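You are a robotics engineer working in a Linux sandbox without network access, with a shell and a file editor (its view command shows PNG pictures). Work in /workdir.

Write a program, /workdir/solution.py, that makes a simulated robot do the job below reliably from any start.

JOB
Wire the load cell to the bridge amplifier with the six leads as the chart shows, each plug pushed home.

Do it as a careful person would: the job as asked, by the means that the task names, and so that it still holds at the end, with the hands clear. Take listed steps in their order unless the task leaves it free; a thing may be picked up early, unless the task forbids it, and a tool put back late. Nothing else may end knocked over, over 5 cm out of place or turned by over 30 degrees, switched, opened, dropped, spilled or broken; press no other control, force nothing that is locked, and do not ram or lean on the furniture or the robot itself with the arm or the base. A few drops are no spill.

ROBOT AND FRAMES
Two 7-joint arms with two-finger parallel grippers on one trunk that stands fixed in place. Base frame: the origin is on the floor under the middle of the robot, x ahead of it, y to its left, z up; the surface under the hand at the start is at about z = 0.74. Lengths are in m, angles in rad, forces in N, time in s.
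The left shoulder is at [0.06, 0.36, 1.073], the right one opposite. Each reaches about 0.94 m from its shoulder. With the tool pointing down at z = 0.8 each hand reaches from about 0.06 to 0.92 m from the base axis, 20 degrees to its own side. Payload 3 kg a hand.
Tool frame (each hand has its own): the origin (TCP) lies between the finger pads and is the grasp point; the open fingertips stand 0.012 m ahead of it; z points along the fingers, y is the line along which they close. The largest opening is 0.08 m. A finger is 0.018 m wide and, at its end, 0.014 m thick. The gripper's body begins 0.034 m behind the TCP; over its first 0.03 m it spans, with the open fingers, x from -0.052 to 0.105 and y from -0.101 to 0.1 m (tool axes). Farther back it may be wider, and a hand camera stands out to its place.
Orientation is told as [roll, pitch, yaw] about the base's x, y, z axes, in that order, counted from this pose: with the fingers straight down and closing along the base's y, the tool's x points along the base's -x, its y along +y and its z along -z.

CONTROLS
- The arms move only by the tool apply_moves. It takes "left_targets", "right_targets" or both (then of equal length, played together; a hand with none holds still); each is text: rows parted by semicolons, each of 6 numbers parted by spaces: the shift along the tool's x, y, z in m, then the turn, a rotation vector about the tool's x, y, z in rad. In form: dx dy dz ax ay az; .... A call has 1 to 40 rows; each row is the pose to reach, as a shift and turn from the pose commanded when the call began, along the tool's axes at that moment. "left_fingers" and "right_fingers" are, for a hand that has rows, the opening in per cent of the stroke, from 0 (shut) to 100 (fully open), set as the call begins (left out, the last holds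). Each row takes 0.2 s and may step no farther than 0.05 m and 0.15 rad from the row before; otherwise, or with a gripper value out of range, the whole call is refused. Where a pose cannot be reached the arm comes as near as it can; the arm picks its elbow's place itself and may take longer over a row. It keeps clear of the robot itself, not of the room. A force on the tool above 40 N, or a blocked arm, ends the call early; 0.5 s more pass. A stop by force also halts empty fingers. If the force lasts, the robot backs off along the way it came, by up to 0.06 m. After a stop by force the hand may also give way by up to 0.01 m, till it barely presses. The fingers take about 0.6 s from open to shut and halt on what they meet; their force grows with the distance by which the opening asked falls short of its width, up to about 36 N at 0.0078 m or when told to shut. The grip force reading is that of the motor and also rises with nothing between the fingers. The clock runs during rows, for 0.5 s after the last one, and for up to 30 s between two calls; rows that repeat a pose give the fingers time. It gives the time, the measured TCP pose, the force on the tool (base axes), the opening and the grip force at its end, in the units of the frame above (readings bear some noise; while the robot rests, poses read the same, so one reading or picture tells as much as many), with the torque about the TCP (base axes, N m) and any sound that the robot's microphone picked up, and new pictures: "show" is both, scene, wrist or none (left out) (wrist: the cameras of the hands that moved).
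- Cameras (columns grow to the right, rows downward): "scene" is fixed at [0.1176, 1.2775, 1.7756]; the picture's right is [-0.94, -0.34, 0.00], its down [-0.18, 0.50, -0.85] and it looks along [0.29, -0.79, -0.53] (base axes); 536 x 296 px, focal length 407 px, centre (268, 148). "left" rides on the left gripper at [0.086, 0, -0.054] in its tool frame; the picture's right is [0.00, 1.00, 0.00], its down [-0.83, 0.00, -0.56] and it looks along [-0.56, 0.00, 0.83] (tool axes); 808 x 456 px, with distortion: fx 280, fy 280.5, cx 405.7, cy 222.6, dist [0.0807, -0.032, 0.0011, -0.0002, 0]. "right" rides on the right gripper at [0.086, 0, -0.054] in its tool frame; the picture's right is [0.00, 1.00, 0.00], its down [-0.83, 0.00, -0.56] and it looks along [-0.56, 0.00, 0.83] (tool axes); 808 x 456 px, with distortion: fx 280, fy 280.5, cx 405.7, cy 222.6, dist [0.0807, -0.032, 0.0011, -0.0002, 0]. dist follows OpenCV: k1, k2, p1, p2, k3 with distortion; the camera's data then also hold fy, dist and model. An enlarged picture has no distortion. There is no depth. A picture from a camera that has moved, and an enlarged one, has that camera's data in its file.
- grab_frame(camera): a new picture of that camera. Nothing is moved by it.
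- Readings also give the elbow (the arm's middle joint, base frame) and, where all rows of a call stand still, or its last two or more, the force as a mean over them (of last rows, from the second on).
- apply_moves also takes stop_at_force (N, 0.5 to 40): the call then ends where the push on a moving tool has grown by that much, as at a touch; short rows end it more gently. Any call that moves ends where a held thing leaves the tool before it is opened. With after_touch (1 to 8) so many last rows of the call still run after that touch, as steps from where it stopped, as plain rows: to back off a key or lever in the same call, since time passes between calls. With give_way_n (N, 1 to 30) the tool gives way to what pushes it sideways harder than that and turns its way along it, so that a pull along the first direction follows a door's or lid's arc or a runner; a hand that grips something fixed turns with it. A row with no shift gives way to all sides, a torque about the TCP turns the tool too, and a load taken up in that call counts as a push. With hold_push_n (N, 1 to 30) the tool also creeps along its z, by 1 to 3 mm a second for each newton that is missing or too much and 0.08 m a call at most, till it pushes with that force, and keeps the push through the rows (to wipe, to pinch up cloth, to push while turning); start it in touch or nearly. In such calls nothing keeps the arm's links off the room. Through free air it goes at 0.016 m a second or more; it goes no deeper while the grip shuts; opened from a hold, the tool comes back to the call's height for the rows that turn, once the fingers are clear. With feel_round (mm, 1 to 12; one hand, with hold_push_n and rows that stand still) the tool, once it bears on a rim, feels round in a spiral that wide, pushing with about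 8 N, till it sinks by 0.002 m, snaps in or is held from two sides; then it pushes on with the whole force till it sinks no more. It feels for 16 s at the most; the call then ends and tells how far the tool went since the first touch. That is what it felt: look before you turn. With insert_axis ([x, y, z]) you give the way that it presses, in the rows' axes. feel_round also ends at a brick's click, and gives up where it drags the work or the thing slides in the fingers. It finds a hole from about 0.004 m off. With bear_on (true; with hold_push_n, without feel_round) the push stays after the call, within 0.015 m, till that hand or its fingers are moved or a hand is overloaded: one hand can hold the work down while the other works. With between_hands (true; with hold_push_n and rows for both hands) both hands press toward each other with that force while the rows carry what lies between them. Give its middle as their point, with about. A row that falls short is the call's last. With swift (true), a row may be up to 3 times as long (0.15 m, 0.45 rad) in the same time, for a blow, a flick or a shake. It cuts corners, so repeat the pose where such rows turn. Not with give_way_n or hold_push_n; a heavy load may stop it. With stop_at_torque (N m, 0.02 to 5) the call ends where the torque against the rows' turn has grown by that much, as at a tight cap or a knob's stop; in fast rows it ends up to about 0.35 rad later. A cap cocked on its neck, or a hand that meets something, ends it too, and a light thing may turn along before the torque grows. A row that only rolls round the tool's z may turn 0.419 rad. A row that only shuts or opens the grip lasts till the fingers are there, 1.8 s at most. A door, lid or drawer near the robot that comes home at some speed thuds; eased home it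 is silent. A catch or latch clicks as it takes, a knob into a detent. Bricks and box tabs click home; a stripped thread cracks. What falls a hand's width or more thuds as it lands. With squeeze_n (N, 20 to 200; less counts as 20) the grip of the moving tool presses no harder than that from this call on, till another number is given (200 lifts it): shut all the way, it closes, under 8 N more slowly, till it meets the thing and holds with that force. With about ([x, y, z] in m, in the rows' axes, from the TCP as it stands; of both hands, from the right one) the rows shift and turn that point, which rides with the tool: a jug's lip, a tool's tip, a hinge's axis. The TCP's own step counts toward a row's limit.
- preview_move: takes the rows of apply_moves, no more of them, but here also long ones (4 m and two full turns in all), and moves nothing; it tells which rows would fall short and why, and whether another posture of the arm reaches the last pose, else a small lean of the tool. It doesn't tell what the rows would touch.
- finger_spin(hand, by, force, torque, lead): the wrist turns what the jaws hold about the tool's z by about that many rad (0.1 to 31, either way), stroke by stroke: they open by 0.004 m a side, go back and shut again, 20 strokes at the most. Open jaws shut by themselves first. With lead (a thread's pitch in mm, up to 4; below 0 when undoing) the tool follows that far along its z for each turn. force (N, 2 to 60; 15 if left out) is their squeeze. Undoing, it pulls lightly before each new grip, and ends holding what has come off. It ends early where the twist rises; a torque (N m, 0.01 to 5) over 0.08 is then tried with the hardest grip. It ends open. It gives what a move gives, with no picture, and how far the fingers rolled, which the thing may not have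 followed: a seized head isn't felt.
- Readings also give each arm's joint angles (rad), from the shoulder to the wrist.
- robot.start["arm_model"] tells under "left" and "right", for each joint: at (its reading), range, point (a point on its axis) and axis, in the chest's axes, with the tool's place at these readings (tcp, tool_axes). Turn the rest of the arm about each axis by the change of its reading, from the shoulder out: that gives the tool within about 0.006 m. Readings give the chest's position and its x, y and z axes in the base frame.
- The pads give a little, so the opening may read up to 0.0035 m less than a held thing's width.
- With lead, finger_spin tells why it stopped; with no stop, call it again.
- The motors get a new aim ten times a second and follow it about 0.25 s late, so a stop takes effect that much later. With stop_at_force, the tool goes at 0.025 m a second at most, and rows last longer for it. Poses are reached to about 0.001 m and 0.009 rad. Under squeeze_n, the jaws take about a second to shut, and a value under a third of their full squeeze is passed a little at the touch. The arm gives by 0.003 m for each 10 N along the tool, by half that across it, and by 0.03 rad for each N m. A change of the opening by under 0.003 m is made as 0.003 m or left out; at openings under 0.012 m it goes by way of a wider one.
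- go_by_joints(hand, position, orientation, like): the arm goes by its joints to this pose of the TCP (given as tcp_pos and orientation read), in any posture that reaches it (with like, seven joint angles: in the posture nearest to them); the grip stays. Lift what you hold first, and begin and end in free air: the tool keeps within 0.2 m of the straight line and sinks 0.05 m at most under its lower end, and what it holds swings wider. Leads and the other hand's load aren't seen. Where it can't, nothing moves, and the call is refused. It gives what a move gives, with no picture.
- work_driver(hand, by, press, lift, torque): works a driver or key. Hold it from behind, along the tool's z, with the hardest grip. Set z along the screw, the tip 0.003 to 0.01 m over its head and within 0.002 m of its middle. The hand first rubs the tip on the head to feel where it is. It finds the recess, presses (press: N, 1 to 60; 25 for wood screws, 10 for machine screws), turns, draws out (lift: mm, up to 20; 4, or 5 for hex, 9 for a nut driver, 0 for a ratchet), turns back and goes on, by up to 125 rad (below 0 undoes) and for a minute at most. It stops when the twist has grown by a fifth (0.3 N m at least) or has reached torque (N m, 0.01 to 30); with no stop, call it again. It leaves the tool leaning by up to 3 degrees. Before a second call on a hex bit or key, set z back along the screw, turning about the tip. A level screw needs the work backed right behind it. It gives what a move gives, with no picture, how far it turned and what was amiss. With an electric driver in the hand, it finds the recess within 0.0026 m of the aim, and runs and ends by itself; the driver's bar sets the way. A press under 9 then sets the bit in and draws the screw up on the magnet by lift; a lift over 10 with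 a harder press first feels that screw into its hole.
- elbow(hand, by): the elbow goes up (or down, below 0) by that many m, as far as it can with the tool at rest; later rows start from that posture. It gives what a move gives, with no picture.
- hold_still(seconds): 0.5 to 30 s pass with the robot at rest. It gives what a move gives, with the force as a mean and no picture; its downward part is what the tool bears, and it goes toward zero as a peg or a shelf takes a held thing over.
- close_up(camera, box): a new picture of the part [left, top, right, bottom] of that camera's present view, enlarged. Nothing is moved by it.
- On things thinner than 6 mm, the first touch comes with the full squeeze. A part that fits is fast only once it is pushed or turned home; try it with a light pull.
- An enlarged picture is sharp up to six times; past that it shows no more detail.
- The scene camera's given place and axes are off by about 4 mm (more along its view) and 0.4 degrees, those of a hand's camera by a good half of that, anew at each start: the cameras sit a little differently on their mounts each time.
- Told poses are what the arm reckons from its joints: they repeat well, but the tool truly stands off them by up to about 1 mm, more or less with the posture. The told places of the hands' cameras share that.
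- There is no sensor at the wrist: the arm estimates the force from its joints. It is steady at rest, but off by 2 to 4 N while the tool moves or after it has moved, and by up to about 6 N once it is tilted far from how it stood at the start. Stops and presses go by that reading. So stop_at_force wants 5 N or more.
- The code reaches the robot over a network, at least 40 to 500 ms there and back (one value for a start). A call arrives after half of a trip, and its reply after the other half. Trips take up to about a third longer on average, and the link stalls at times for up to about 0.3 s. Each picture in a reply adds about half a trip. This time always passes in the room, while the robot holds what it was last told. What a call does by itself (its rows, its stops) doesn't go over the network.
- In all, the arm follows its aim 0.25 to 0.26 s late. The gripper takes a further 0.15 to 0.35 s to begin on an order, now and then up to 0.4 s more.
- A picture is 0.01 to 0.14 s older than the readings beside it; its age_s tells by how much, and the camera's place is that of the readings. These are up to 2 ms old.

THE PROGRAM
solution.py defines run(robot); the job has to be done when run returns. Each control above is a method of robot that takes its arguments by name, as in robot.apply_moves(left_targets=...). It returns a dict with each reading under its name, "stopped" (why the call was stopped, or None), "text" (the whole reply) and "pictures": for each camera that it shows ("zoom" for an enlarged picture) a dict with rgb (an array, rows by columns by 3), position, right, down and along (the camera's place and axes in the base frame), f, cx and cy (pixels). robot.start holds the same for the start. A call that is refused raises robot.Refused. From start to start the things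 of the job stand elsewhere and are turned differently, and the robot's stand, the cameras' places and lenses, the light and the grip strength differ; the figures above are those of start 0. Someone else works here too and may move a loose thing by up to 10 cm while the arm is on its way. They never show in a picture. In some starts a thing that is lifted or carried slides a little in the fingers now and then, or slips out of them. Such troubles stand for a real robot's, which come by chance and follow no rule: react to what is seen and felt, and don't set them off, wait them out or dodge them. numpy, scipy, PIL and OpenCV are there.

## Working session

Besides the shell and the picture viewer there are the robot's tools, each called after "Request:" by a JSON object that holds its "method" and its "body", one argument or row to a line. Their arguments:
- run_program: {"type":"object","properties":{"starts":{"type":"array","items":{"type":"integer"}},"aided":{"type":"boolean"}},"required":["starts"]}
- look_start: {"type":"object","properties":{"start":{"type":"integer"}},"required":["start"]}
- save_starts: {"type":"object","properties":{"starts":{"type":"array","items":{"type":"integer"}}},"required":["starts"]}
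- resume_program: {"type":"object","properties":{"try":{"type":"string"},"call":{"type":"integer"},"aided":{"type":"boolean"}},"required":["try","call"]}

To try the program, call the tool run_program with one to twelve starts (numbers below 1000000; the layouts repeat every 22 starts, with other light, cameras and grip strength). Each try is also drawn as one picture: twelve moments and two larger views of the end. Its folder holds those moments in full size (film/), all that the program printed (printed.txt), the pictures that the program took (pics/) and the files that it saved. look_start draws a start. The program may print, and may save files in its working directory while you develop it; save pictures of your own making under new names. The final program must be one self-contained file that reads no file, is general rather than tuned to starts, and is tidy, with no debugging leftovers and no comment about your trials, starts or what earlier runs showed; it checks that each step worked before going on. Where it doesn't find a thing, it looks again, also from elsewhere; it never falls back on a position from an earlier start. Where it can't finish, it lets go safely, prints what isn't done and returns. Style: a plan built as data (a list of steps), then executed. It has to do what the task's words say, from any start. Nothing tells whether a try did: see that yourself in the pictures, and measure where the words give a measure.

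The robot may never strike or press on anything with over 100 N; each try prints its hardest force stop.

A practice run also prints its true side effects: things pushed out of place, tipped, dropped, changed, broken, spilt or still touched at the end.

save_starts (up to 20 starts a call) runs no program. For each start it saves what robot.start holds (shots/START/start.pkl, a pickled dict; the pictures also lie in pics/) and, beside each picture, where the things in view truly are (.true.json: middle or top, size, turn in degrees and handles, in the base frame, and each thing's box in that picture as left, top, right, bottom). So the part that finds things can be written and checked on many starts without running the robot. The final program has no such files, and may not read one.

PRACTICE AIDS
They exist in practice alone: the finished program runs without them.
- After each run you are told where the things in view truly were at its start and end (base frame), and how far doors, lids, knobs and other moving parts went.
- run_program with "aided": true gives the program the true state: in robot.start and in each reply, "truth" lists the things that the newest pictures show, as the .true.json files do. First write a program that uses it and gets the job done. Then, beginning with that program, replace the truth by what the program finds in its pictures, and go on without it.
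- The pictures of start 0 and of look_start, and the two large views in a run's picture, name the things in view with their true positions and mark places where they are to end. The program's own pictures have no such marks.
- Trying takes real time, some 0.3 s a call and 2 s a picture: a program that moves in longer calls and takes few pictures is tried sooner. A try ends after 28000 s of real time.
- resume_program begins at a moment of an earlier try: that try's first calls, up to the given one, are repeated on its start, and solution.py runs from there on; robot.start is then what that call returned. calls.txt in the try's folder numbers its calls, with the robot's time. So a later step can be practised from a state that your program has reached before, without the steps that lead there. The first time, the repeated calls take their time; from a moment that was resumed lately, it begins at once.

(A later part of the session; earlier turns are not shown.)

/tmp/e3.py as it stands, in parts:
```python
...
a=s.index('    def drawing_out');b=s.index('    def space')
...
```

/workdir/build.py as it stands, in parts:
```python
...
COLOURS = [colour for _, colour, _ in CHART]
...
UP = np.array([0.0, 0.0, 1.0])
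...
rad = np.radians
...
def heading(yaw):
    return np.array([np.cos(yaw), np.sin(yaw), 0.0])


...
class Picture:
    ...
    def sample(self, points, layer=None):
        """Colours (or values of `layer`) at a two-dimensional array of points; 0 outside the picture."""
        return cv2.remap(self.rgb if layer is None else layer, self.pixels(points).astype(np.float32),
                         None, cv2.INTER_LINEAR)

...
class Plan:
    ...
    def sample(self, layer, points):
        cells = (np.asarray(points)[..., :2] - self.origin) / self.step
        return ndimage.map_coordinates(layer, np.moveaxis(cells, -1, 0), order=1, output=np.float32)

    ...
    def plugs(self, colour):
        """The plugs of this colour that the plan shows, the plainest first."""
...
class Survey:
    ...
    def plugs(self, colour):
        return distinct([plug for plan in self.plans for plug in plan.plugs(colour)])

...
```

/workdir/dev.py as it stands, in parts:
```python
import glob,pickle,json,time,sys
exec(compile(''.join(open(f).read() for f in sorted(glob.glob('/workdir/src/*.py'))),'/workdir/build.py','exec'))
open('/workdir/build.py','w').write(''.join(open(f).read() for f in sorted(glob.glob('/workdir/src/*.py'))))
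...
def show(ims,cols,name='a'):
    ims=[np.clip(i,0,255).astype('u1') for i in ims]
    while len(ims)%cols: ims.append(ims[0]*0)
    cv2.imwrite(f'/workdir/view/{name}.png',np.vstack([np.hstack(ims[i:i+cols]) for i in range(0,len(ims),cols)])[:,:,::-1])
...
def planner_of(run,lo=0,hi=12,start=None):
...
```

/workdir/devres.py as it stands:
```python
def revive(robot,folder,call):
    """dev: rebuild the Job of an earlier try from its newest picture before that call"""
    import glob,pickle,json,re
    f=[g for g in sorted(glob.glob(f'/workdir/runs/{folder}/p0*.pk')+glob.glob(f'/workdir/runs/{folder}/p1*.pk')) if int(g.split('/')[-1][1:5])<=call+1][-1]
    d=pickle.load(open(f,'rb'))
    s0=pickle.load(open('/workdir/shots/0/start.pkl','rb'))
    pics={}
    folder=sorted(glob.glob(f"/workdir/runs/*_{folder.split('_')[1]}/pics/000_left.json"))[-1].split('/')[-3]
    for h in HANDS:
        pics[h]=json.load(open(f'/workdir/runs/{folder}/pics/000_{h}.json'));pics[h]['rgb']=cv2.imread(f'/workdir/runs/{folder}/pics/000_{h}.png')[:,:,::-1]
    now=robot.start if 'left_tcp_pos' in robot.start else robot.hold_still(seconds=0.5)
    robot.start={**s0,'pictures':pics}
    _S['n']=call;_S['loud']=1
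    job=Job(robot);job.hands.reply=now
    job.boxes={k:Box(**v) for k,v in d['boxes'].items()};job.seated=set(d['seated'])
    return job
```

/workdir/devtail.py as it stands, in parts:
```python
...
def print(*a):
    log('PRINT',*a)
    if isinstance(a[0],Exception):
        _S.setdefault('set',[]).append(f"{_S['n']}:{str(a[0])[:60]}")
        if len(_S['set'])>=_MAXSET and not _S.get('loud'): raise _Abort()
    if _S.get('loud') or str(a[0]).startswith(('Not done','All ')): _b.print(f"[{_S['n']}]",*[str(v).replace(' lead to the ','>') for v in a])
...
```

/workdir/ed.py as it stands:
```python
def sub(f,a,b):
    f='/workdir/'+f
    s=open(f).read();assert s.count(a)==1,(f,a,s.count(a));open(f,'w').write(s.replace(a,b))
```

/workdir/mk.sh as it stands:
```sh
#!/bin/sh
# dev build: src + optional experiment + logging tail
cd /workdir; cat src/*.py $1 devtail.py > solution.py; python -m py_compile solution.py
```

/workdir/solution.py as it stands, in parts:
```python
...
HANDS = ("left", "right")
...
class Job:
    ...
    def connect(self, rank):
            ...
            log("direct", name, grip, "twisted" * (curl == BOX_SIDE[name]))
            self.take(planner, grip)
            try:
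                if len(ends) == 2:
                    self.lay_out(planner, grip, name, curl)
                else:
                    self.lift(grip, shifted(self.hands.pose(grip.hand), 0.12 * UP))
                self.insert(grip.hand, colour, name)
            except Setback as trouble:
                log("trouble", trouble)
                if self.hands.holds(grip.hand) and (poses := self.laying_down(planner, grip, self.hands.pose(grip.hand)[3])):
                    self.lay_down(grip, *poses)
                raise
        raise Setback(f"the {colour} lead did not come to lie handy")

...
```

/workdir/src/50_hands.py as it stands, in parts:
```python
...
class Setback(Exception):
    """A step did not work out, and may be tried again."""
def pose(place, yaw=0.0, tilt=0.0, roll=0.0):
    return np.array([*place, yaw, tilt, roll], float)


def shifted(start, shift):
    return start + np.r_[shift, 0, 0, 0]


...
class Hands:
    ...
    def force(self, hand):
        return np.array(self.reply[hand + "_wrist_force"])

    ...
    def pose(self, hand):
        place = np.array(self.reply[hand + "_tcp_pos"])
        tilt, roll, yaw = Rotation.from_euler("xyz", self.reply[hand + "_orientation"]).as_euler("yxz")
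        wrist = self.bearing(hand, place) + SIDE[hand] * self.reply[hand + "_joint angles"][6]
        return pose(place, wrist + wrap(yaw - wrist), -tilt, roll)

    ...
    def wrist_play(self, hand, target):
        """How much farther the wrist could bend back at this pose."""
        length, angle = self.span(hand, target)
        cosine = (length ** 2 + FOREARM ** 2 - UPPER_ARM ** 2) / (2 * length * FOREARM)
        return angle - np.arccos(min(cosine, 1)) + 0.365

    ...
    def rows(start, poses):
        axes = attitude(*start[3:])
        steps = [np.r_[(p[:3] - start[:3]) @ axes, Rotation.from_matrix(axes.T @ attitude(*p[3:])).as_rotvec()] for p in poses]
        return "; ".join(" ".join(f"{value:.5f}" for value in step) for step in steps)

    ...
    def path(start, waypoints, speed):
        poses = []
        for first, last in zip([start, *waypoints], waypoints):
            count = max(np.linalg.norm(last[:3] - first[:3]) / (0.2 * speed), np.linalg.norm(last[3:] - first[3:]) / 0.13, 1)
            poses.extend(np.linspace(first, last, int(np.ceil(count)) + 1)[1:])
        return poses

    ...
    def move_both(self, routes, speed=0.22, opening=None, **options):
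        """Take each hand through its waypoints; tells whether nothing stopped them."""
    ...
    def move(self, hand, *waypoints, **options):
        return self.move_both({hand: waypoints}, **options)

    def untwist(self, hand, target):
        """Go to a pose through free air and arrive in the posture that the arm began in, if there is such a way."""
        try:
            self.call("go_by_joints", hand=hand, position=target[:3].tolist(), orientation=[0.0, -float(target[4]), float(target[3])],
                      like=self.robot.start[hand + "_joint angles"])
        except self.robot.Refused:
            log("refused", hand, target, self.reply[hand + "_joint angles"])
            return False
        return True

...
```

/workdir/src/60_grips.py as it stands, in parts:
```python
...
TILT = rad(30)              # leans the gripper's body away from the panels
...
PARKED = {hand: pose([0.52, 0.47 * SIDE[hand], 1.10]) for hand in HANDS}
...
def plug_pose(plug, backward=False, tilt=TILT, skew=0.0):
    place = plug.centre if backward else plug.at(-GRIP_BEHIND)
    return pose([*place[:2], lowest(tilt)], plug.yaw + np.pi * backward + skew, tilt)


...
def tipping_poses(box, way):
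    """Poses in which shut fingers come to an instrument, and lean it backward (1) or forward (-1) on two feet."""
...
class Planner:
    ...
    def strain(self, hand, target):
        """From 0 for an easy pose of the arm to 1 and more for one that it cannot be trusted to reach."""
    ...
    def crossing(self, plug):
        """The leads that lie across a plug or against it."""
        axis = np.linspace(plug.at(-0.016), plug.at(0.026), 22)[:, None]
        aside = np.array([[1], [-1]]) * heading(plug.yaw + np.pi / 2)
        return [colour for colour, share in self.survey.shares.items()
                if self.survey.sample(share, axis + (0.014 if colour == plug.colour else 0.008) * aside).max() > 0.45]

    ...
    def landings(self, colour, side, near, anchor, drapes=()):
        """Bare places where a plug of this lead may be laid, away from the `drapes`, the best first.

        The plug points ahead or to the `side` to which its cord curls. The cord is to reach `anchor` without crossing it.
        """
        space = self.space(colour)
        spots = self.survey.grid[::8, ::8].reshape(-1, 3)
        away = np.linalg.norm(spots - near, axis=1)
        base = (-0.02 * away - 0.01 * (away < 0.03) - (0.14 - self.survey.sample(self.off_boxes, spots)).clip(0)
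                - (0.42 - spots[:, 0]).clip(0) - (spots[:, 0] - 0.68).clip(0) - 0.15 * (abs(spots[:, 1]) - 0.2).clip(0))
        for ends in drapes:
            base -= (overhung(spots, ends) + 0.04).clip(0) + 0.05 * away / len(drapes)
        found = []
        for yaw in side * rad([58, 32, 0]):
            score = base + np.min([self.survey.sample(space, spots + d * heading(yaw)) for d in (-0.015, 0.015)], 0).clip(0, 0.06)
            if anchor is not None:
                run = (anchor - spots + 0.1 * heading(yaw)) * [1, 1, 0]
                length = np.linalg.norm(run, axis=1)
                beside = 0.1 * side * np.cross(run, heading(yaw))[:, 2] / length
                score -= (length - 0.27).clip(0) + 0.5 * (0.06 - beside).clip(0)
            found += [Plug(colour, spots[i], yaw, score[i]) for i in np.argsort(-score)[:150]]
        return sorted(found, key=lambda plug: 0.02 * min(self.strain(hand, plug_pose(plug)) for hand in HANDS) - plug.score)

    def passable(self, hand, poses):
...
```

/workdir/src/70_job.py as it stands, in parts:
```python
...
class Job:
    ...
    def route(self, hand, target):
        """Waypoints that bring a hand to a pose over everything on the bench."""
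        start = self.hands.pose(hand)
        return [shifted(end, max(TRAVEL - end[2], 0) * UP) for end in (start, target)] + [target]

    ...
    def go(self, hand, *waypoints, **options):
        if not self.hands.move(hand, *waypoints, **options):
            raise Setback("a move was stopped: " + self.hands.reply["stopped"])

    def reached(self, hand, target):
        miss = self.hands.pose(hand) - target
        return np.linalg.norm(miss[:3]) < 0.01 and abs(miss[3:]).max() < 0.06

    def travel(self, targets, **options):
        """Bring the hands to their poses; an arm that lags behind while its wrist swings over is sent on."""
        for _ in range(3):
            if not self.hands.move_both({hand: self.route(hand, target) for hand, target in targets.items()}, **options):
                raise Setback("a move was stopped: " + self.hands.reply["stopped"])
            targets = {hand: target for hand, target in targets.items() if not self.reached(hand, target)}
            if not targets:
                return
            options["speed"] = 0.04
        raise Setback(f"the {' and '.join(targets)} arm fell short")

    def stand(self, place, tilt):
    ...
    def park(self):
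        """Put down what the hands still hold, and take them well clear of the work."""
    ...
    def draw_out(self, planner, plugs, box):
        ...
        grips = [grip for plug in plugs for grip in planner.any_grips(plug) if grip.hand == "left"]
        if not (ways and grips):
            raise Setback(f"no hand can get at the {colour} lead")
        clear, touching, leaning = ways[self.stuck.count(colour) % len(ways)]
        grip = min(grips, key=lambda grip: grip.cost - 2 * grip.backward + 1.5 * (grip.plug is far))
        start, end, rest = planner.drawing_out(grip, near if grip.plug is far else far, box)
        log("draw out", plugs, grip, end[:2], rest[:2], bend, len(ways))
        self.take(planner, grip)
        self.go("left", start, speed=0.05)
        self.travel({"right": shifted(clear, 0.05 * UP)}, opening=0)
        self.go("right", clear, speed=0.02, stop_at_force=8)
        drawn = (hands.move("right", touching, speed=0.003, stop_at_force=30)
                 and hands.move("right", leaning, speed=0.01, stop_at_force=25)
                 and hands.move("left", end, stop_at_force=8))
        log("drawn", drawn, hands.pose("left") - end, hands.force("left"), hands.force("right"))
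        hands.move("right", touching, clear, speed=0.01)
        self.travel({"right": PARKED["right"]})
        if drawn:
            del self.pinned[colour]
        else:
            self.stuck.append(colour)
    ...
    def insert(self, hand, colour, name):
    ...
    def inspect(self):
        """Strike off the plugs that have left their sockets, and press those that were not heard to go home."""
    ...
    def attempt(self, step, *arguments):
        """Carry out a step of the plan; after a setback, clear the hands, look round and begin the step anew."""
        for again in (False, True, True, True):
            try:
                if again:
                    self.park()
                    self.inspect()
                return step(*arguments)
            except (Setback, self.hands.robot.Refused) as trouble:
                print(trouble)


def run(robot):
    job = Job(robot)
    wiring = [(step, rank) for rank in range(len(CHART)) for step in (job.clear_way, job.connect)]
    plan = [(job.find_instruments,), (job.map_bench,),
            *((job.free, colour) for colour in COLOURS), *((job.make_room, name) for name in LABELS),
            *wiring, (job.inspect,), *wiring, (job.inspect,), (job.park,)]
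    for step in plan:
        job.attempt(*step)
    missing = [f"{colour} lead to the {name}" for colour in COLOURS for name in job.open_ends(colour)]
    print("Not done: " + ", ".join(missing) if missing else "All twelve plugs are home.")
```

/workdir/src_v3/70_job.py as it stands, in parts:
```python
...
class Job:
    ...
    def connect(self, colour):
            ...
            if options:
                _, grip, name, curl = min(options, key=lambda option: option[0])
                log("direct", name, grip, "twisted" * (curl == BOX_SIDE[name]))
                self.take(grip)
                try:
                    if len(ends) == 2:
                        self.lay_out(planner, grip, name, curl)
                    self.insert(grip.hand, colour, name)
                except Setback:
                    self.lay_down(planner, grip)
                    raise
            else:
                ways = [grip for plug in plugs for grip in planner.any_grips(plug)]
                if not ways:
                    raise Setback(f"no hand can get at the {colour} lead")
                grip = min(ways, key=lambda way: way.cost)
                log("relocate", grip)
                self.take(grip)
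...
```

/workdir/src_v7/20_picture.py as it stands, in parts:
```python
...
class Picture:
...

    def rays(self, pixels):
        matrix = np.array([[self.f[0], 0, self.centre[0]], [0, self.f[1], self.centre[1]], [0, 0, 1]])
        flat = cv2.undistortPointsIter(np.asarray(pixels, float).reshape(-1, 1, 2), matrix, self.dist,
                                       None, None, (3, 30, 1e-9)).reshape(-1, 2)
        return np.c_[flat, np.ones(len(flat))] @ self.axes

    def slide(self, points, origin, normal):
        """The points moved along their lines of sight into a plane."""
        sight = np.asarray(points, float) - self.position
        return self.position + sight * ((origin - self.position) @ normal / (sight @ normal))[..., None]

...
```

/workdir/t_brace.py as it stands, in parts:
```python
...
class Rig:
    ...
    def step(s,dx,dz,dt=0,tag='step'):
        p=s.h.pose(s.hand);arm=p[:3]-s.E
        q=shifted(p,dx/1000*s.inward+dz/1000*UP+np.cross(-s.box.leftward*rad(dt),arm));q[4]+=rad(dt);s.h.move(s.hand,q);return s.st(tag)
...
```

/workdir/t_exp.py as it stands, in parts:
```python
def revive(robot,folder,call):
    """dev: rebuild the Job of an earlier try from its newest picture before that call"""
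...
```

Request:
{"method": "resume_program", "body": {
  "try": "051_start39",
  "call": 21
}}

```text
start 39: the program crashed; ended at 37 s after 3 calls; force stops 0; side effects: lc green lead a is still touched; picture: runs/052_start39/film.png
truly, at the start (base frame, m): red lead middle [0.697, 0.223, 0.742]; red plug middle [0.68, 0.358, 0.746], turned 53.0 degrees; red plug middle [0.726, 0.365, 0.746], turned -174.0 degrees; blue lead middle [0.645, -0.25, 0.743]; blue plug middle [0.606, -0.113, 0.746], turned 34.0 degrees; blue plug middle [0.652, -0.108, 0.746], turned -112.0 degrees; green lead middle [0.69, -0.1, 0.742]; green plug middle [0.636, -0.028, 0.746], turned -156.0 degrees; green plug middle [0.677, -0.007, 0.746], turned -158.0 degrees; white lead middle [0.749, -0.343, 0.742]; white plug middle [0.648, -0.243, 0.746], turned -80.0 degrees; white plug middle [0.685, -0.216, 0.746], turned -152.0 degrees; yellow lead middle [0.489, 0.149, 0.742]; yellow plug middle [0.539, 0.282, 0.746], turned 138.0 degrees; yellow plug middle [0.579, 0.259, 0.746], turned -24.0 degrees; black lead middle [0.524, -0.158, 0.742]
truly, at the end (base frame, m): red lead middle [0.697, 0.223, 0.742]; red plug middle [0.68, 0.358, 0.746], turned 53.0 degrees; red plug middle [0.726, 0.365, 0.746], turned -174.0 degrees; blue lead middle [0.645, -0.25, 0.743]; blue plug middle [0.606, -0.113, 0.746], turned 34.0 degrees; blue plug middle [0.652, -0.108, 0.746], turned -114.0 degrees; green lead middle [0.691, -0.1, 0.745]; green plug middle [0.637, -0.032, 0.766], turned -163.0 degrees; green plug middle [0.677, -0.007, 0.746], turned -158.0 degrees; white lead middle [0.749, -0.343, 0.742]; white plug middle [0.648, -0.243, 0.746], turned -80.0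 degrees; white plug middle [0.685, -0.216, 0.746], turned -152.0 degrees; yellow lead middle [0.489, 0.149, 0.742]; yellow plug middle [0.539, 0.282, 0.746], turned 138.0 degrees; yellow plug middle [0.579, 0.259, 0.746], turned -24.0 degrees; black lead middle [0.524, -0.158, 0.742]
[22] time: 34.3
left_tcp_pos: [0.6385, -0.034, 0.7724]
left_orientation: [0.002, 0.0, -1.075]
left_wrist_force: [-1.2, 0.6, -0.7]
left_wrist_torque: [-0.08, 0.09, -0.13]
left_grip_width: 0.0108
left_grasp_force: 24.9
left_joint angles: [0.288, 0.925, 0.372, 1.527,  [0.595, 0.518, -0.471, 2.005, -1.185, -0.038, 1.499] [ 0.7123 -0.1875  0.9119 -0.0427  0.7     0.0015]
[23] time: 35.6
left_tcp_pos: [0.6384, -0.0342, 0.7723]
left_orientation: [0.002, 0.0, -1.077]
left_wrist_force: [-1.1, 0.4, -0.5]
left_wrist_torque: [-0.06, 0.03, -0.14]
left_grip_width: 0.0108
left_grasp_force: 24.9
left_joint angles: [0.288, 0.925, 0.372, 1.527, [0.595, 0.518, -0.471, 2.005, -1.185, -0.038, 1.501] [ 0.7122 -0.1877  0.9119 -0.0427  0.7     0.0015]
[24] time: 36.8
left_tcp_pos: [0.6384, -0.0342, 0.7723]
left_orientation: [0.002, 0.0, -1.077]
left_wrist_force: [-1.2, 0.4, -0.5]
left_wrist_torque: [-0.06, 0.03, -0.14]
left_grip_width: 0.0108
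left_grasp_force: 25.6
left_joint angles: [0.288, 0.925, 0.372, 1.527, [0.595, 0.518, -0.471, 2.005, -1.185, -0.038, 1.501] [ 0.7122 -0.1877  0.9119 -0.0427  0.7     0.0015]
0 seated 0 0 None
Traceback (most recent call last):
  File "solution.py", line 1612, in run
    try: _run(_Proxy(robot))
         ~~~~^^^^^^^^^^^^^^^
  File "solution.py", line 1569, in run
    job.travel({"right": shifted(clear, 0.05 * UP)}, opening=0)
    ~~~~~~~~~~^^^^^^^^^^^^^^^^^^^^^^^^^^^^^^^^^^^^^^^^^^^^^^^^^
  File "solution.py", line 1145, in travel
    raise Setback(f"the {' and '.join(targets)} arm fell short")
<run_path>.Setback: the right arm fell short
```

```bash
cd /workdir && cat devres.py > t_exp.py && cat >> t_exp.py <<'E'
def run(robot):
    job=revive(robot,'051_start39',21);h=job.hands
    ps=tipping_poses(job.boxes['amplifier'],1)
    tgt=shifted(ps[0], 0.05 * UP)
    def pv(tag):
        print(tag,robot.preview_move(right_targets=h.rows(h.pose('right'),[tgt,*ps]))['text'][:400])
    pv('first')
    h.move('right',tgt)
    print([l for l in h.reply['text'].splitlines() if not l.startswith(('left_','right_','chest'))])
    h.move('right',PARKED['right'])
    st=h.pose('left')
    for d in (0.015,0.03,0.045,0.06):
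        h.move('left',shifted(st,d*heading(rad(120))),speed=0.03);pv(d);print(h.force('left'))
E
./mk.sh t_exp.py
```

```text
(no output)
```

Request:
{"method": "resume_program", "body": {
  "try": "051_start39",
  "call": 21
}}

```text
start 39: the program ran to its end; ended at 45 s after 11 calls; force stops 0; side effects: lc green lead a is still touched; picture: runs/053_start39/film.png
truly, at the start (base frame, m): red lead middle [0.697, 0.223, 0.742]; red plug middle [0.68, 0.358, 0.746], turned 53.0 degrees; red plug middle [0.726, 0.365, 0.746], turned -174.0 degrees; blue lead middle [0.645, -0.25, 0.743]; blue plug middle [0.606, -0.113, 0.746], turned 34.0 degrees; blue plug middle [0.652, -0.108, 0.746], turned -112.0 degrees; green lead middle [0.69, -0.1, 0.742]; green plug middle [0.636, -0.028, 0.746], turned -156.0 degrees; green plug middle [0.677, -0.007, 0.746], turned -158.0 degrees; white lead middle [0.749, -0.343, 0.742]; white plug middle [0.648, -0.243, 0.746], turned -80.0 degrees; white plug middle [0.685, -0.216, 0.746], turned -152.0 degrees; yellow lead middle [0.489, 0.149, 0.742]; yellow plug middle [0.539, 0.282, 0.746], turned 138.0 degrees; yellow plug middle [0.579, 0.259, 0.746], turned -24.0 degrees; black lead middle [0.524, -0.158, 0.742]
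truly, at the end (base frame, m): red lead middle [0.697, 0.223, 0.742]; red plug middle [0.68, 0.358, 0.746], turned 53.0 degrees; red plug middle [0.726, 0.365, 0.746], turned -174.0 degrees; blue lead middle [0.645, -0.25, 0.742]; blue plug middle [0.606, -0.113, 0.746], turned 34.0 degrees; blue plug middle [0.652, -0.108, 0.746], turned -11.0 degrees; green lead middle [0.682, -0.085, 0.747]; green plug middle [0.607, 0.02, 0.766], turned -163.0 degrees; green plug middle [0.677, -0.007, 0.746], turned -157.0 degrees; white lead middle [0.749, -0.343, 0.742]; white plug middle [0.648, -0.243, 0.746], turned -93.0 degrees; white plug middle [0.685, -0.216, 0.746], turned -152.0 degrees; yellow lead middle [0.489, 0.149, 0.742]; yellow plug middle [0.539, 0.282, 0.746], turned 138.0 degrees; yellow plug middle [0.579, 0.259, 0.746], turned -24.0 degrees; black lead middle [0.524, -0.158, 0.742]
[22] first right hand would fall short: row 1, 2, 3, 4 (row 1: the arm would meet the other arm; short by 0.05 m and 0.087 rad; another posture of the arm reaches the last pose)
[23] ['time: 34.7', 'right hand out of reach, approached as far as the arm can: row 9 (row 9: the arm would meet the other arm; short by 0.006 m and 0.017 rad)', "right joints allow a turn about the tool's z of: [1.222, -4.712]"]
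[26] 0.015 right hand would fall short: row 1, 2, 3 (row 1: the arm would meet the other arm; short by 0.02 m and 0.035 rad; another posture of the arm reaches the last pose)
[26] [-2.3 -0.7  0.3]
[28] 0.03 every row is in reach
[28] [-1.1 -0.2  0.2]
[30] 0.045 every row is in reach
[30] [-1.2  0.5  1.6]
[32] 0.06 every row is in reach
[32] [-0.4 -0.2 -0.7]
0 seated 0 0 None
```

```bash
cd /workdir && cat > /tmp/e9.py <<'E'
import sys;sys.path.insert(0,'/workdir')
from ed import sub
sub('src/70_job.py','''        """Bring the hands to their poses; an arm that lags behind while its wrist swings over is sent on."""
        for _ in range(3):
            if not self.hands.move_both({hand: self.route(hand, target) for hand, target in targets.items()}, **options):
                raise Setback("a move was stopped: " + self.hands.reply["stopped"])
            targets = {hand: target for hand, target in targets.items() if not self.reached(hand, target)}
            if not targets:
                return
            options["speed"] = 0.04
        raise Setback(f"the {' and '.join(targets)} arm fell short")
''','''        if not self.hands.move_both({hand: self.route(hand, target) for hand, target in targets.items()}, **options):
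            raise Setback("a move was stopped: " + self.hands.reply["stopped"])
        for hand, target in targets.items():
            if not self.reached(hand, target):
                raise Setback(f"the {hand} arm fell short")
''')
sub('src/50_hands.py','''    def untwist(self, hand, target):
''','''    def crowded(self, hand, *waypoints):
        """Whether the other arm is in the way of this move."""
        return "other arm" in self.robot.preview_move(**{hand + "_targets": self.rows(self.pose(hand), waypoints)})["text"]

    def untwist(self, hand, target):
''')
sub('src/70_job.py','''        self.go("left", start, speed=0.05)
        self.travel(''','''        self.go("left", start, speed=0.05)
        for share in (0.07, 0.14, 0.21, 0.28):
            if hands.crowded("right", shifted(clear, 0.05 * UP + 0.01 * box.leftward), clear, leaning):
                hands.move("left", start + share * (end - start), stop_at_force=7)
        self.travel(''')
sub('src/70_job.py','''        """Carry out a step of the plan; after a setback, clear the hands, look round and begin the step anew."""
        for again in (False, True, True, True):
            try:
                if again:
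                    self.park()
                    self.inspect()
                return step(*arguments)
            except (Setback, self.hands.robot.Refused) as trouble:
                print(trouble)
''','''        """Carry out a step of the plan; after a setback, clear the hands, look round and begin the step anew."""
        for again in (False, True, True, True):
            try:
                if again:
                    self.park()
                    self.inspect()
                step(*arguments)
                return True
            except (Setback, self.hands.robot.Refused) as trouble:
                print(trouble)
        return False
''')
sub('src/70_job.py','''    for step in plan:
        job.attempt(*step)
''','''    for step in plan:
        if not job.attempt(*step) and job.bench is None:
            break
    job.attempt(job.park)
''')
sub('src/70_job.py','''*wiring, (job.inspect,), (job.park,)]''','''*wiring, (job.inspect,)]''')
E
python /tmp/e9.py && ./mk.sh && cat > /tmp/cr.py <<'E'
import sys;sys.path.insert(0,'/workdir')
from dev import *
# own-colour crossings in surveys of run 051, and time of landings
tot=0;hits=[]
for run in ['051_start26','051_start38','051_start41','051_start23']:
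    fs=sorted(glob.glob(f'runs/{run}/p*plans_l.pk'))
    for f in fs[2::2]:
        n=int(f.split('/')[-1][1:5])
        pl,ps=planner_of(run,n,n+1,start=int(run[9:])%22)
        for c in COLOURS:
            k=2-sum(e[0]==c for e in ps[0].seated)
            for p in pl.survey.plugs(c)[:k]:
                tot+=1
                if c in pl.crossing(p):
                    X,Y=np.meshgrid(p.centre[0]+np.arange(0.05,-0.05,-0.0005),p.centre[1]+np.arange(0.05,-0.05,-0.0005),indexing='ij')
                    hits.append(ps[int(p.centre[1]<0)].sample(np.stack([X,Y,X*0+0.746],-1)));print(run,n,p)
t=time.time();l=pl.landings('yellow',1,np.array([0.486,-0.143,0.746]),None);print(time.time()-t,l[:3],tot)
print(pl.hands.wrist_play('right',pose([0.4792,-0.1448,0.7825],0.5,TILT)),pl.hands.wrist_play('right',pose([0.500,-0.214,0.756],rad(33),TILT)))
show(hits[:16],8)
E
python /tmp/cr.py
```

```text
051_start26 343 <red 0.616,0.184 73d s0.58>
051_start26 377 <red 0.619,0.187 71d s0.63>
051_start38 314 <red 0.602,0.392 88d s0.25>
0.10324716567993164 [<yellow 0.464,-0.168 0d s0.06>, <yellow 0.452,-0.144 0d s0.06>, <yellow 0.452,-0.132 0d s0.06>] 375
0.0005564578497730954 -0.023381589978490158
```

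View /workdir/view/a.png

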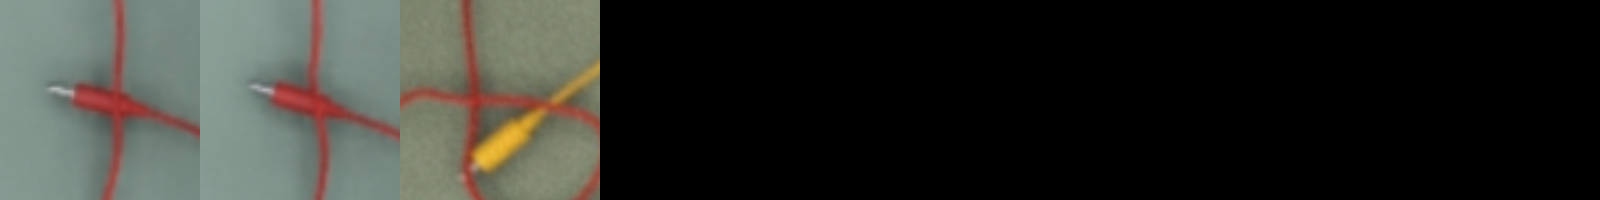

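```bash
cd /workdir && cat > /tmp/e10.py <<'E'
import sys;sys.path.insert(0,'/workdir')
from ed import sub
sub('src/60_grips.py','''        return sorted(found, key=lambda plug: 0.02 * min(self.strain(hand, plug_pose(plug)) for hand in HANDS) - plug.score)
''','''        for plug in found:
            plug.score -= 0.02 * any(self.hands.wrist_play(hand, plug_pose(plug)) < 0.1 for hand in HANDS)
        return sorted(found, key=lambda plug: -plug.score)
''')
E
python /tmp/e10.py; cat > final.py <<'E'
import glob,re,ast
s=''.join(open(f).read() for f in sorted(glob.glob('/workdir/src/*.py')))
s=''.join(l for l in s.splitlines(True) if not re.match(r'\s*(log\(|trace\b|if known and .*: log\()',l))
s=s.replace('''            except Setback as trouble:
                if self.hands.holds''','''            except Setback:
                if self.hands.holds''')
s=re.sub(r'\n{4,}','\n\n\n',s).rstrip()+'\n'
assert not re.search(r'(?<![.\w])log\(',s)
t=ast.parse(s)
for n in ast.walk(t):
    names=[n.name] if isinstance(n,(ast.FunctionDef,ast.ClassDef)) else [(a.asname or a.name) for a in n.names] if isinstance(n,(ast.Import,ast.ImportFrom)) else [n.id] if isinstance(n,ast.Name) and isinstance(n.ctx,ast.Store) else []
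    for k in names:
        if len(re.findall(r'\b'+k+r'\b',s))<2: print('unused',k)
open('/workdir/solution.py','w').write(s);print(len(s.splitlines()),'lines; longest',max(map(len,s.splitlines())))
E
python final.py; python -m pyflakes solution.py 2>&1 | head; ./mk.sh
```

```text
unused rays
1534 lines; longest 147
python3.13: No module named pyflakes
```

```bash
cd /workdir && python - <<'E'
import re
f='/workdir/src/20_picture.py';s=open(f).read()
a=s.index('    def rays(');b=s.index('    def slide(')
open(f,'w').write(s[:a]+s[b:])
E
grep -c "rays" src/*.py | grep -v :0; ./mk.sh; wc -l solution.py
```

```text
src/30_box.py:1
src/40_leads.py:1
1595 solution.py
```

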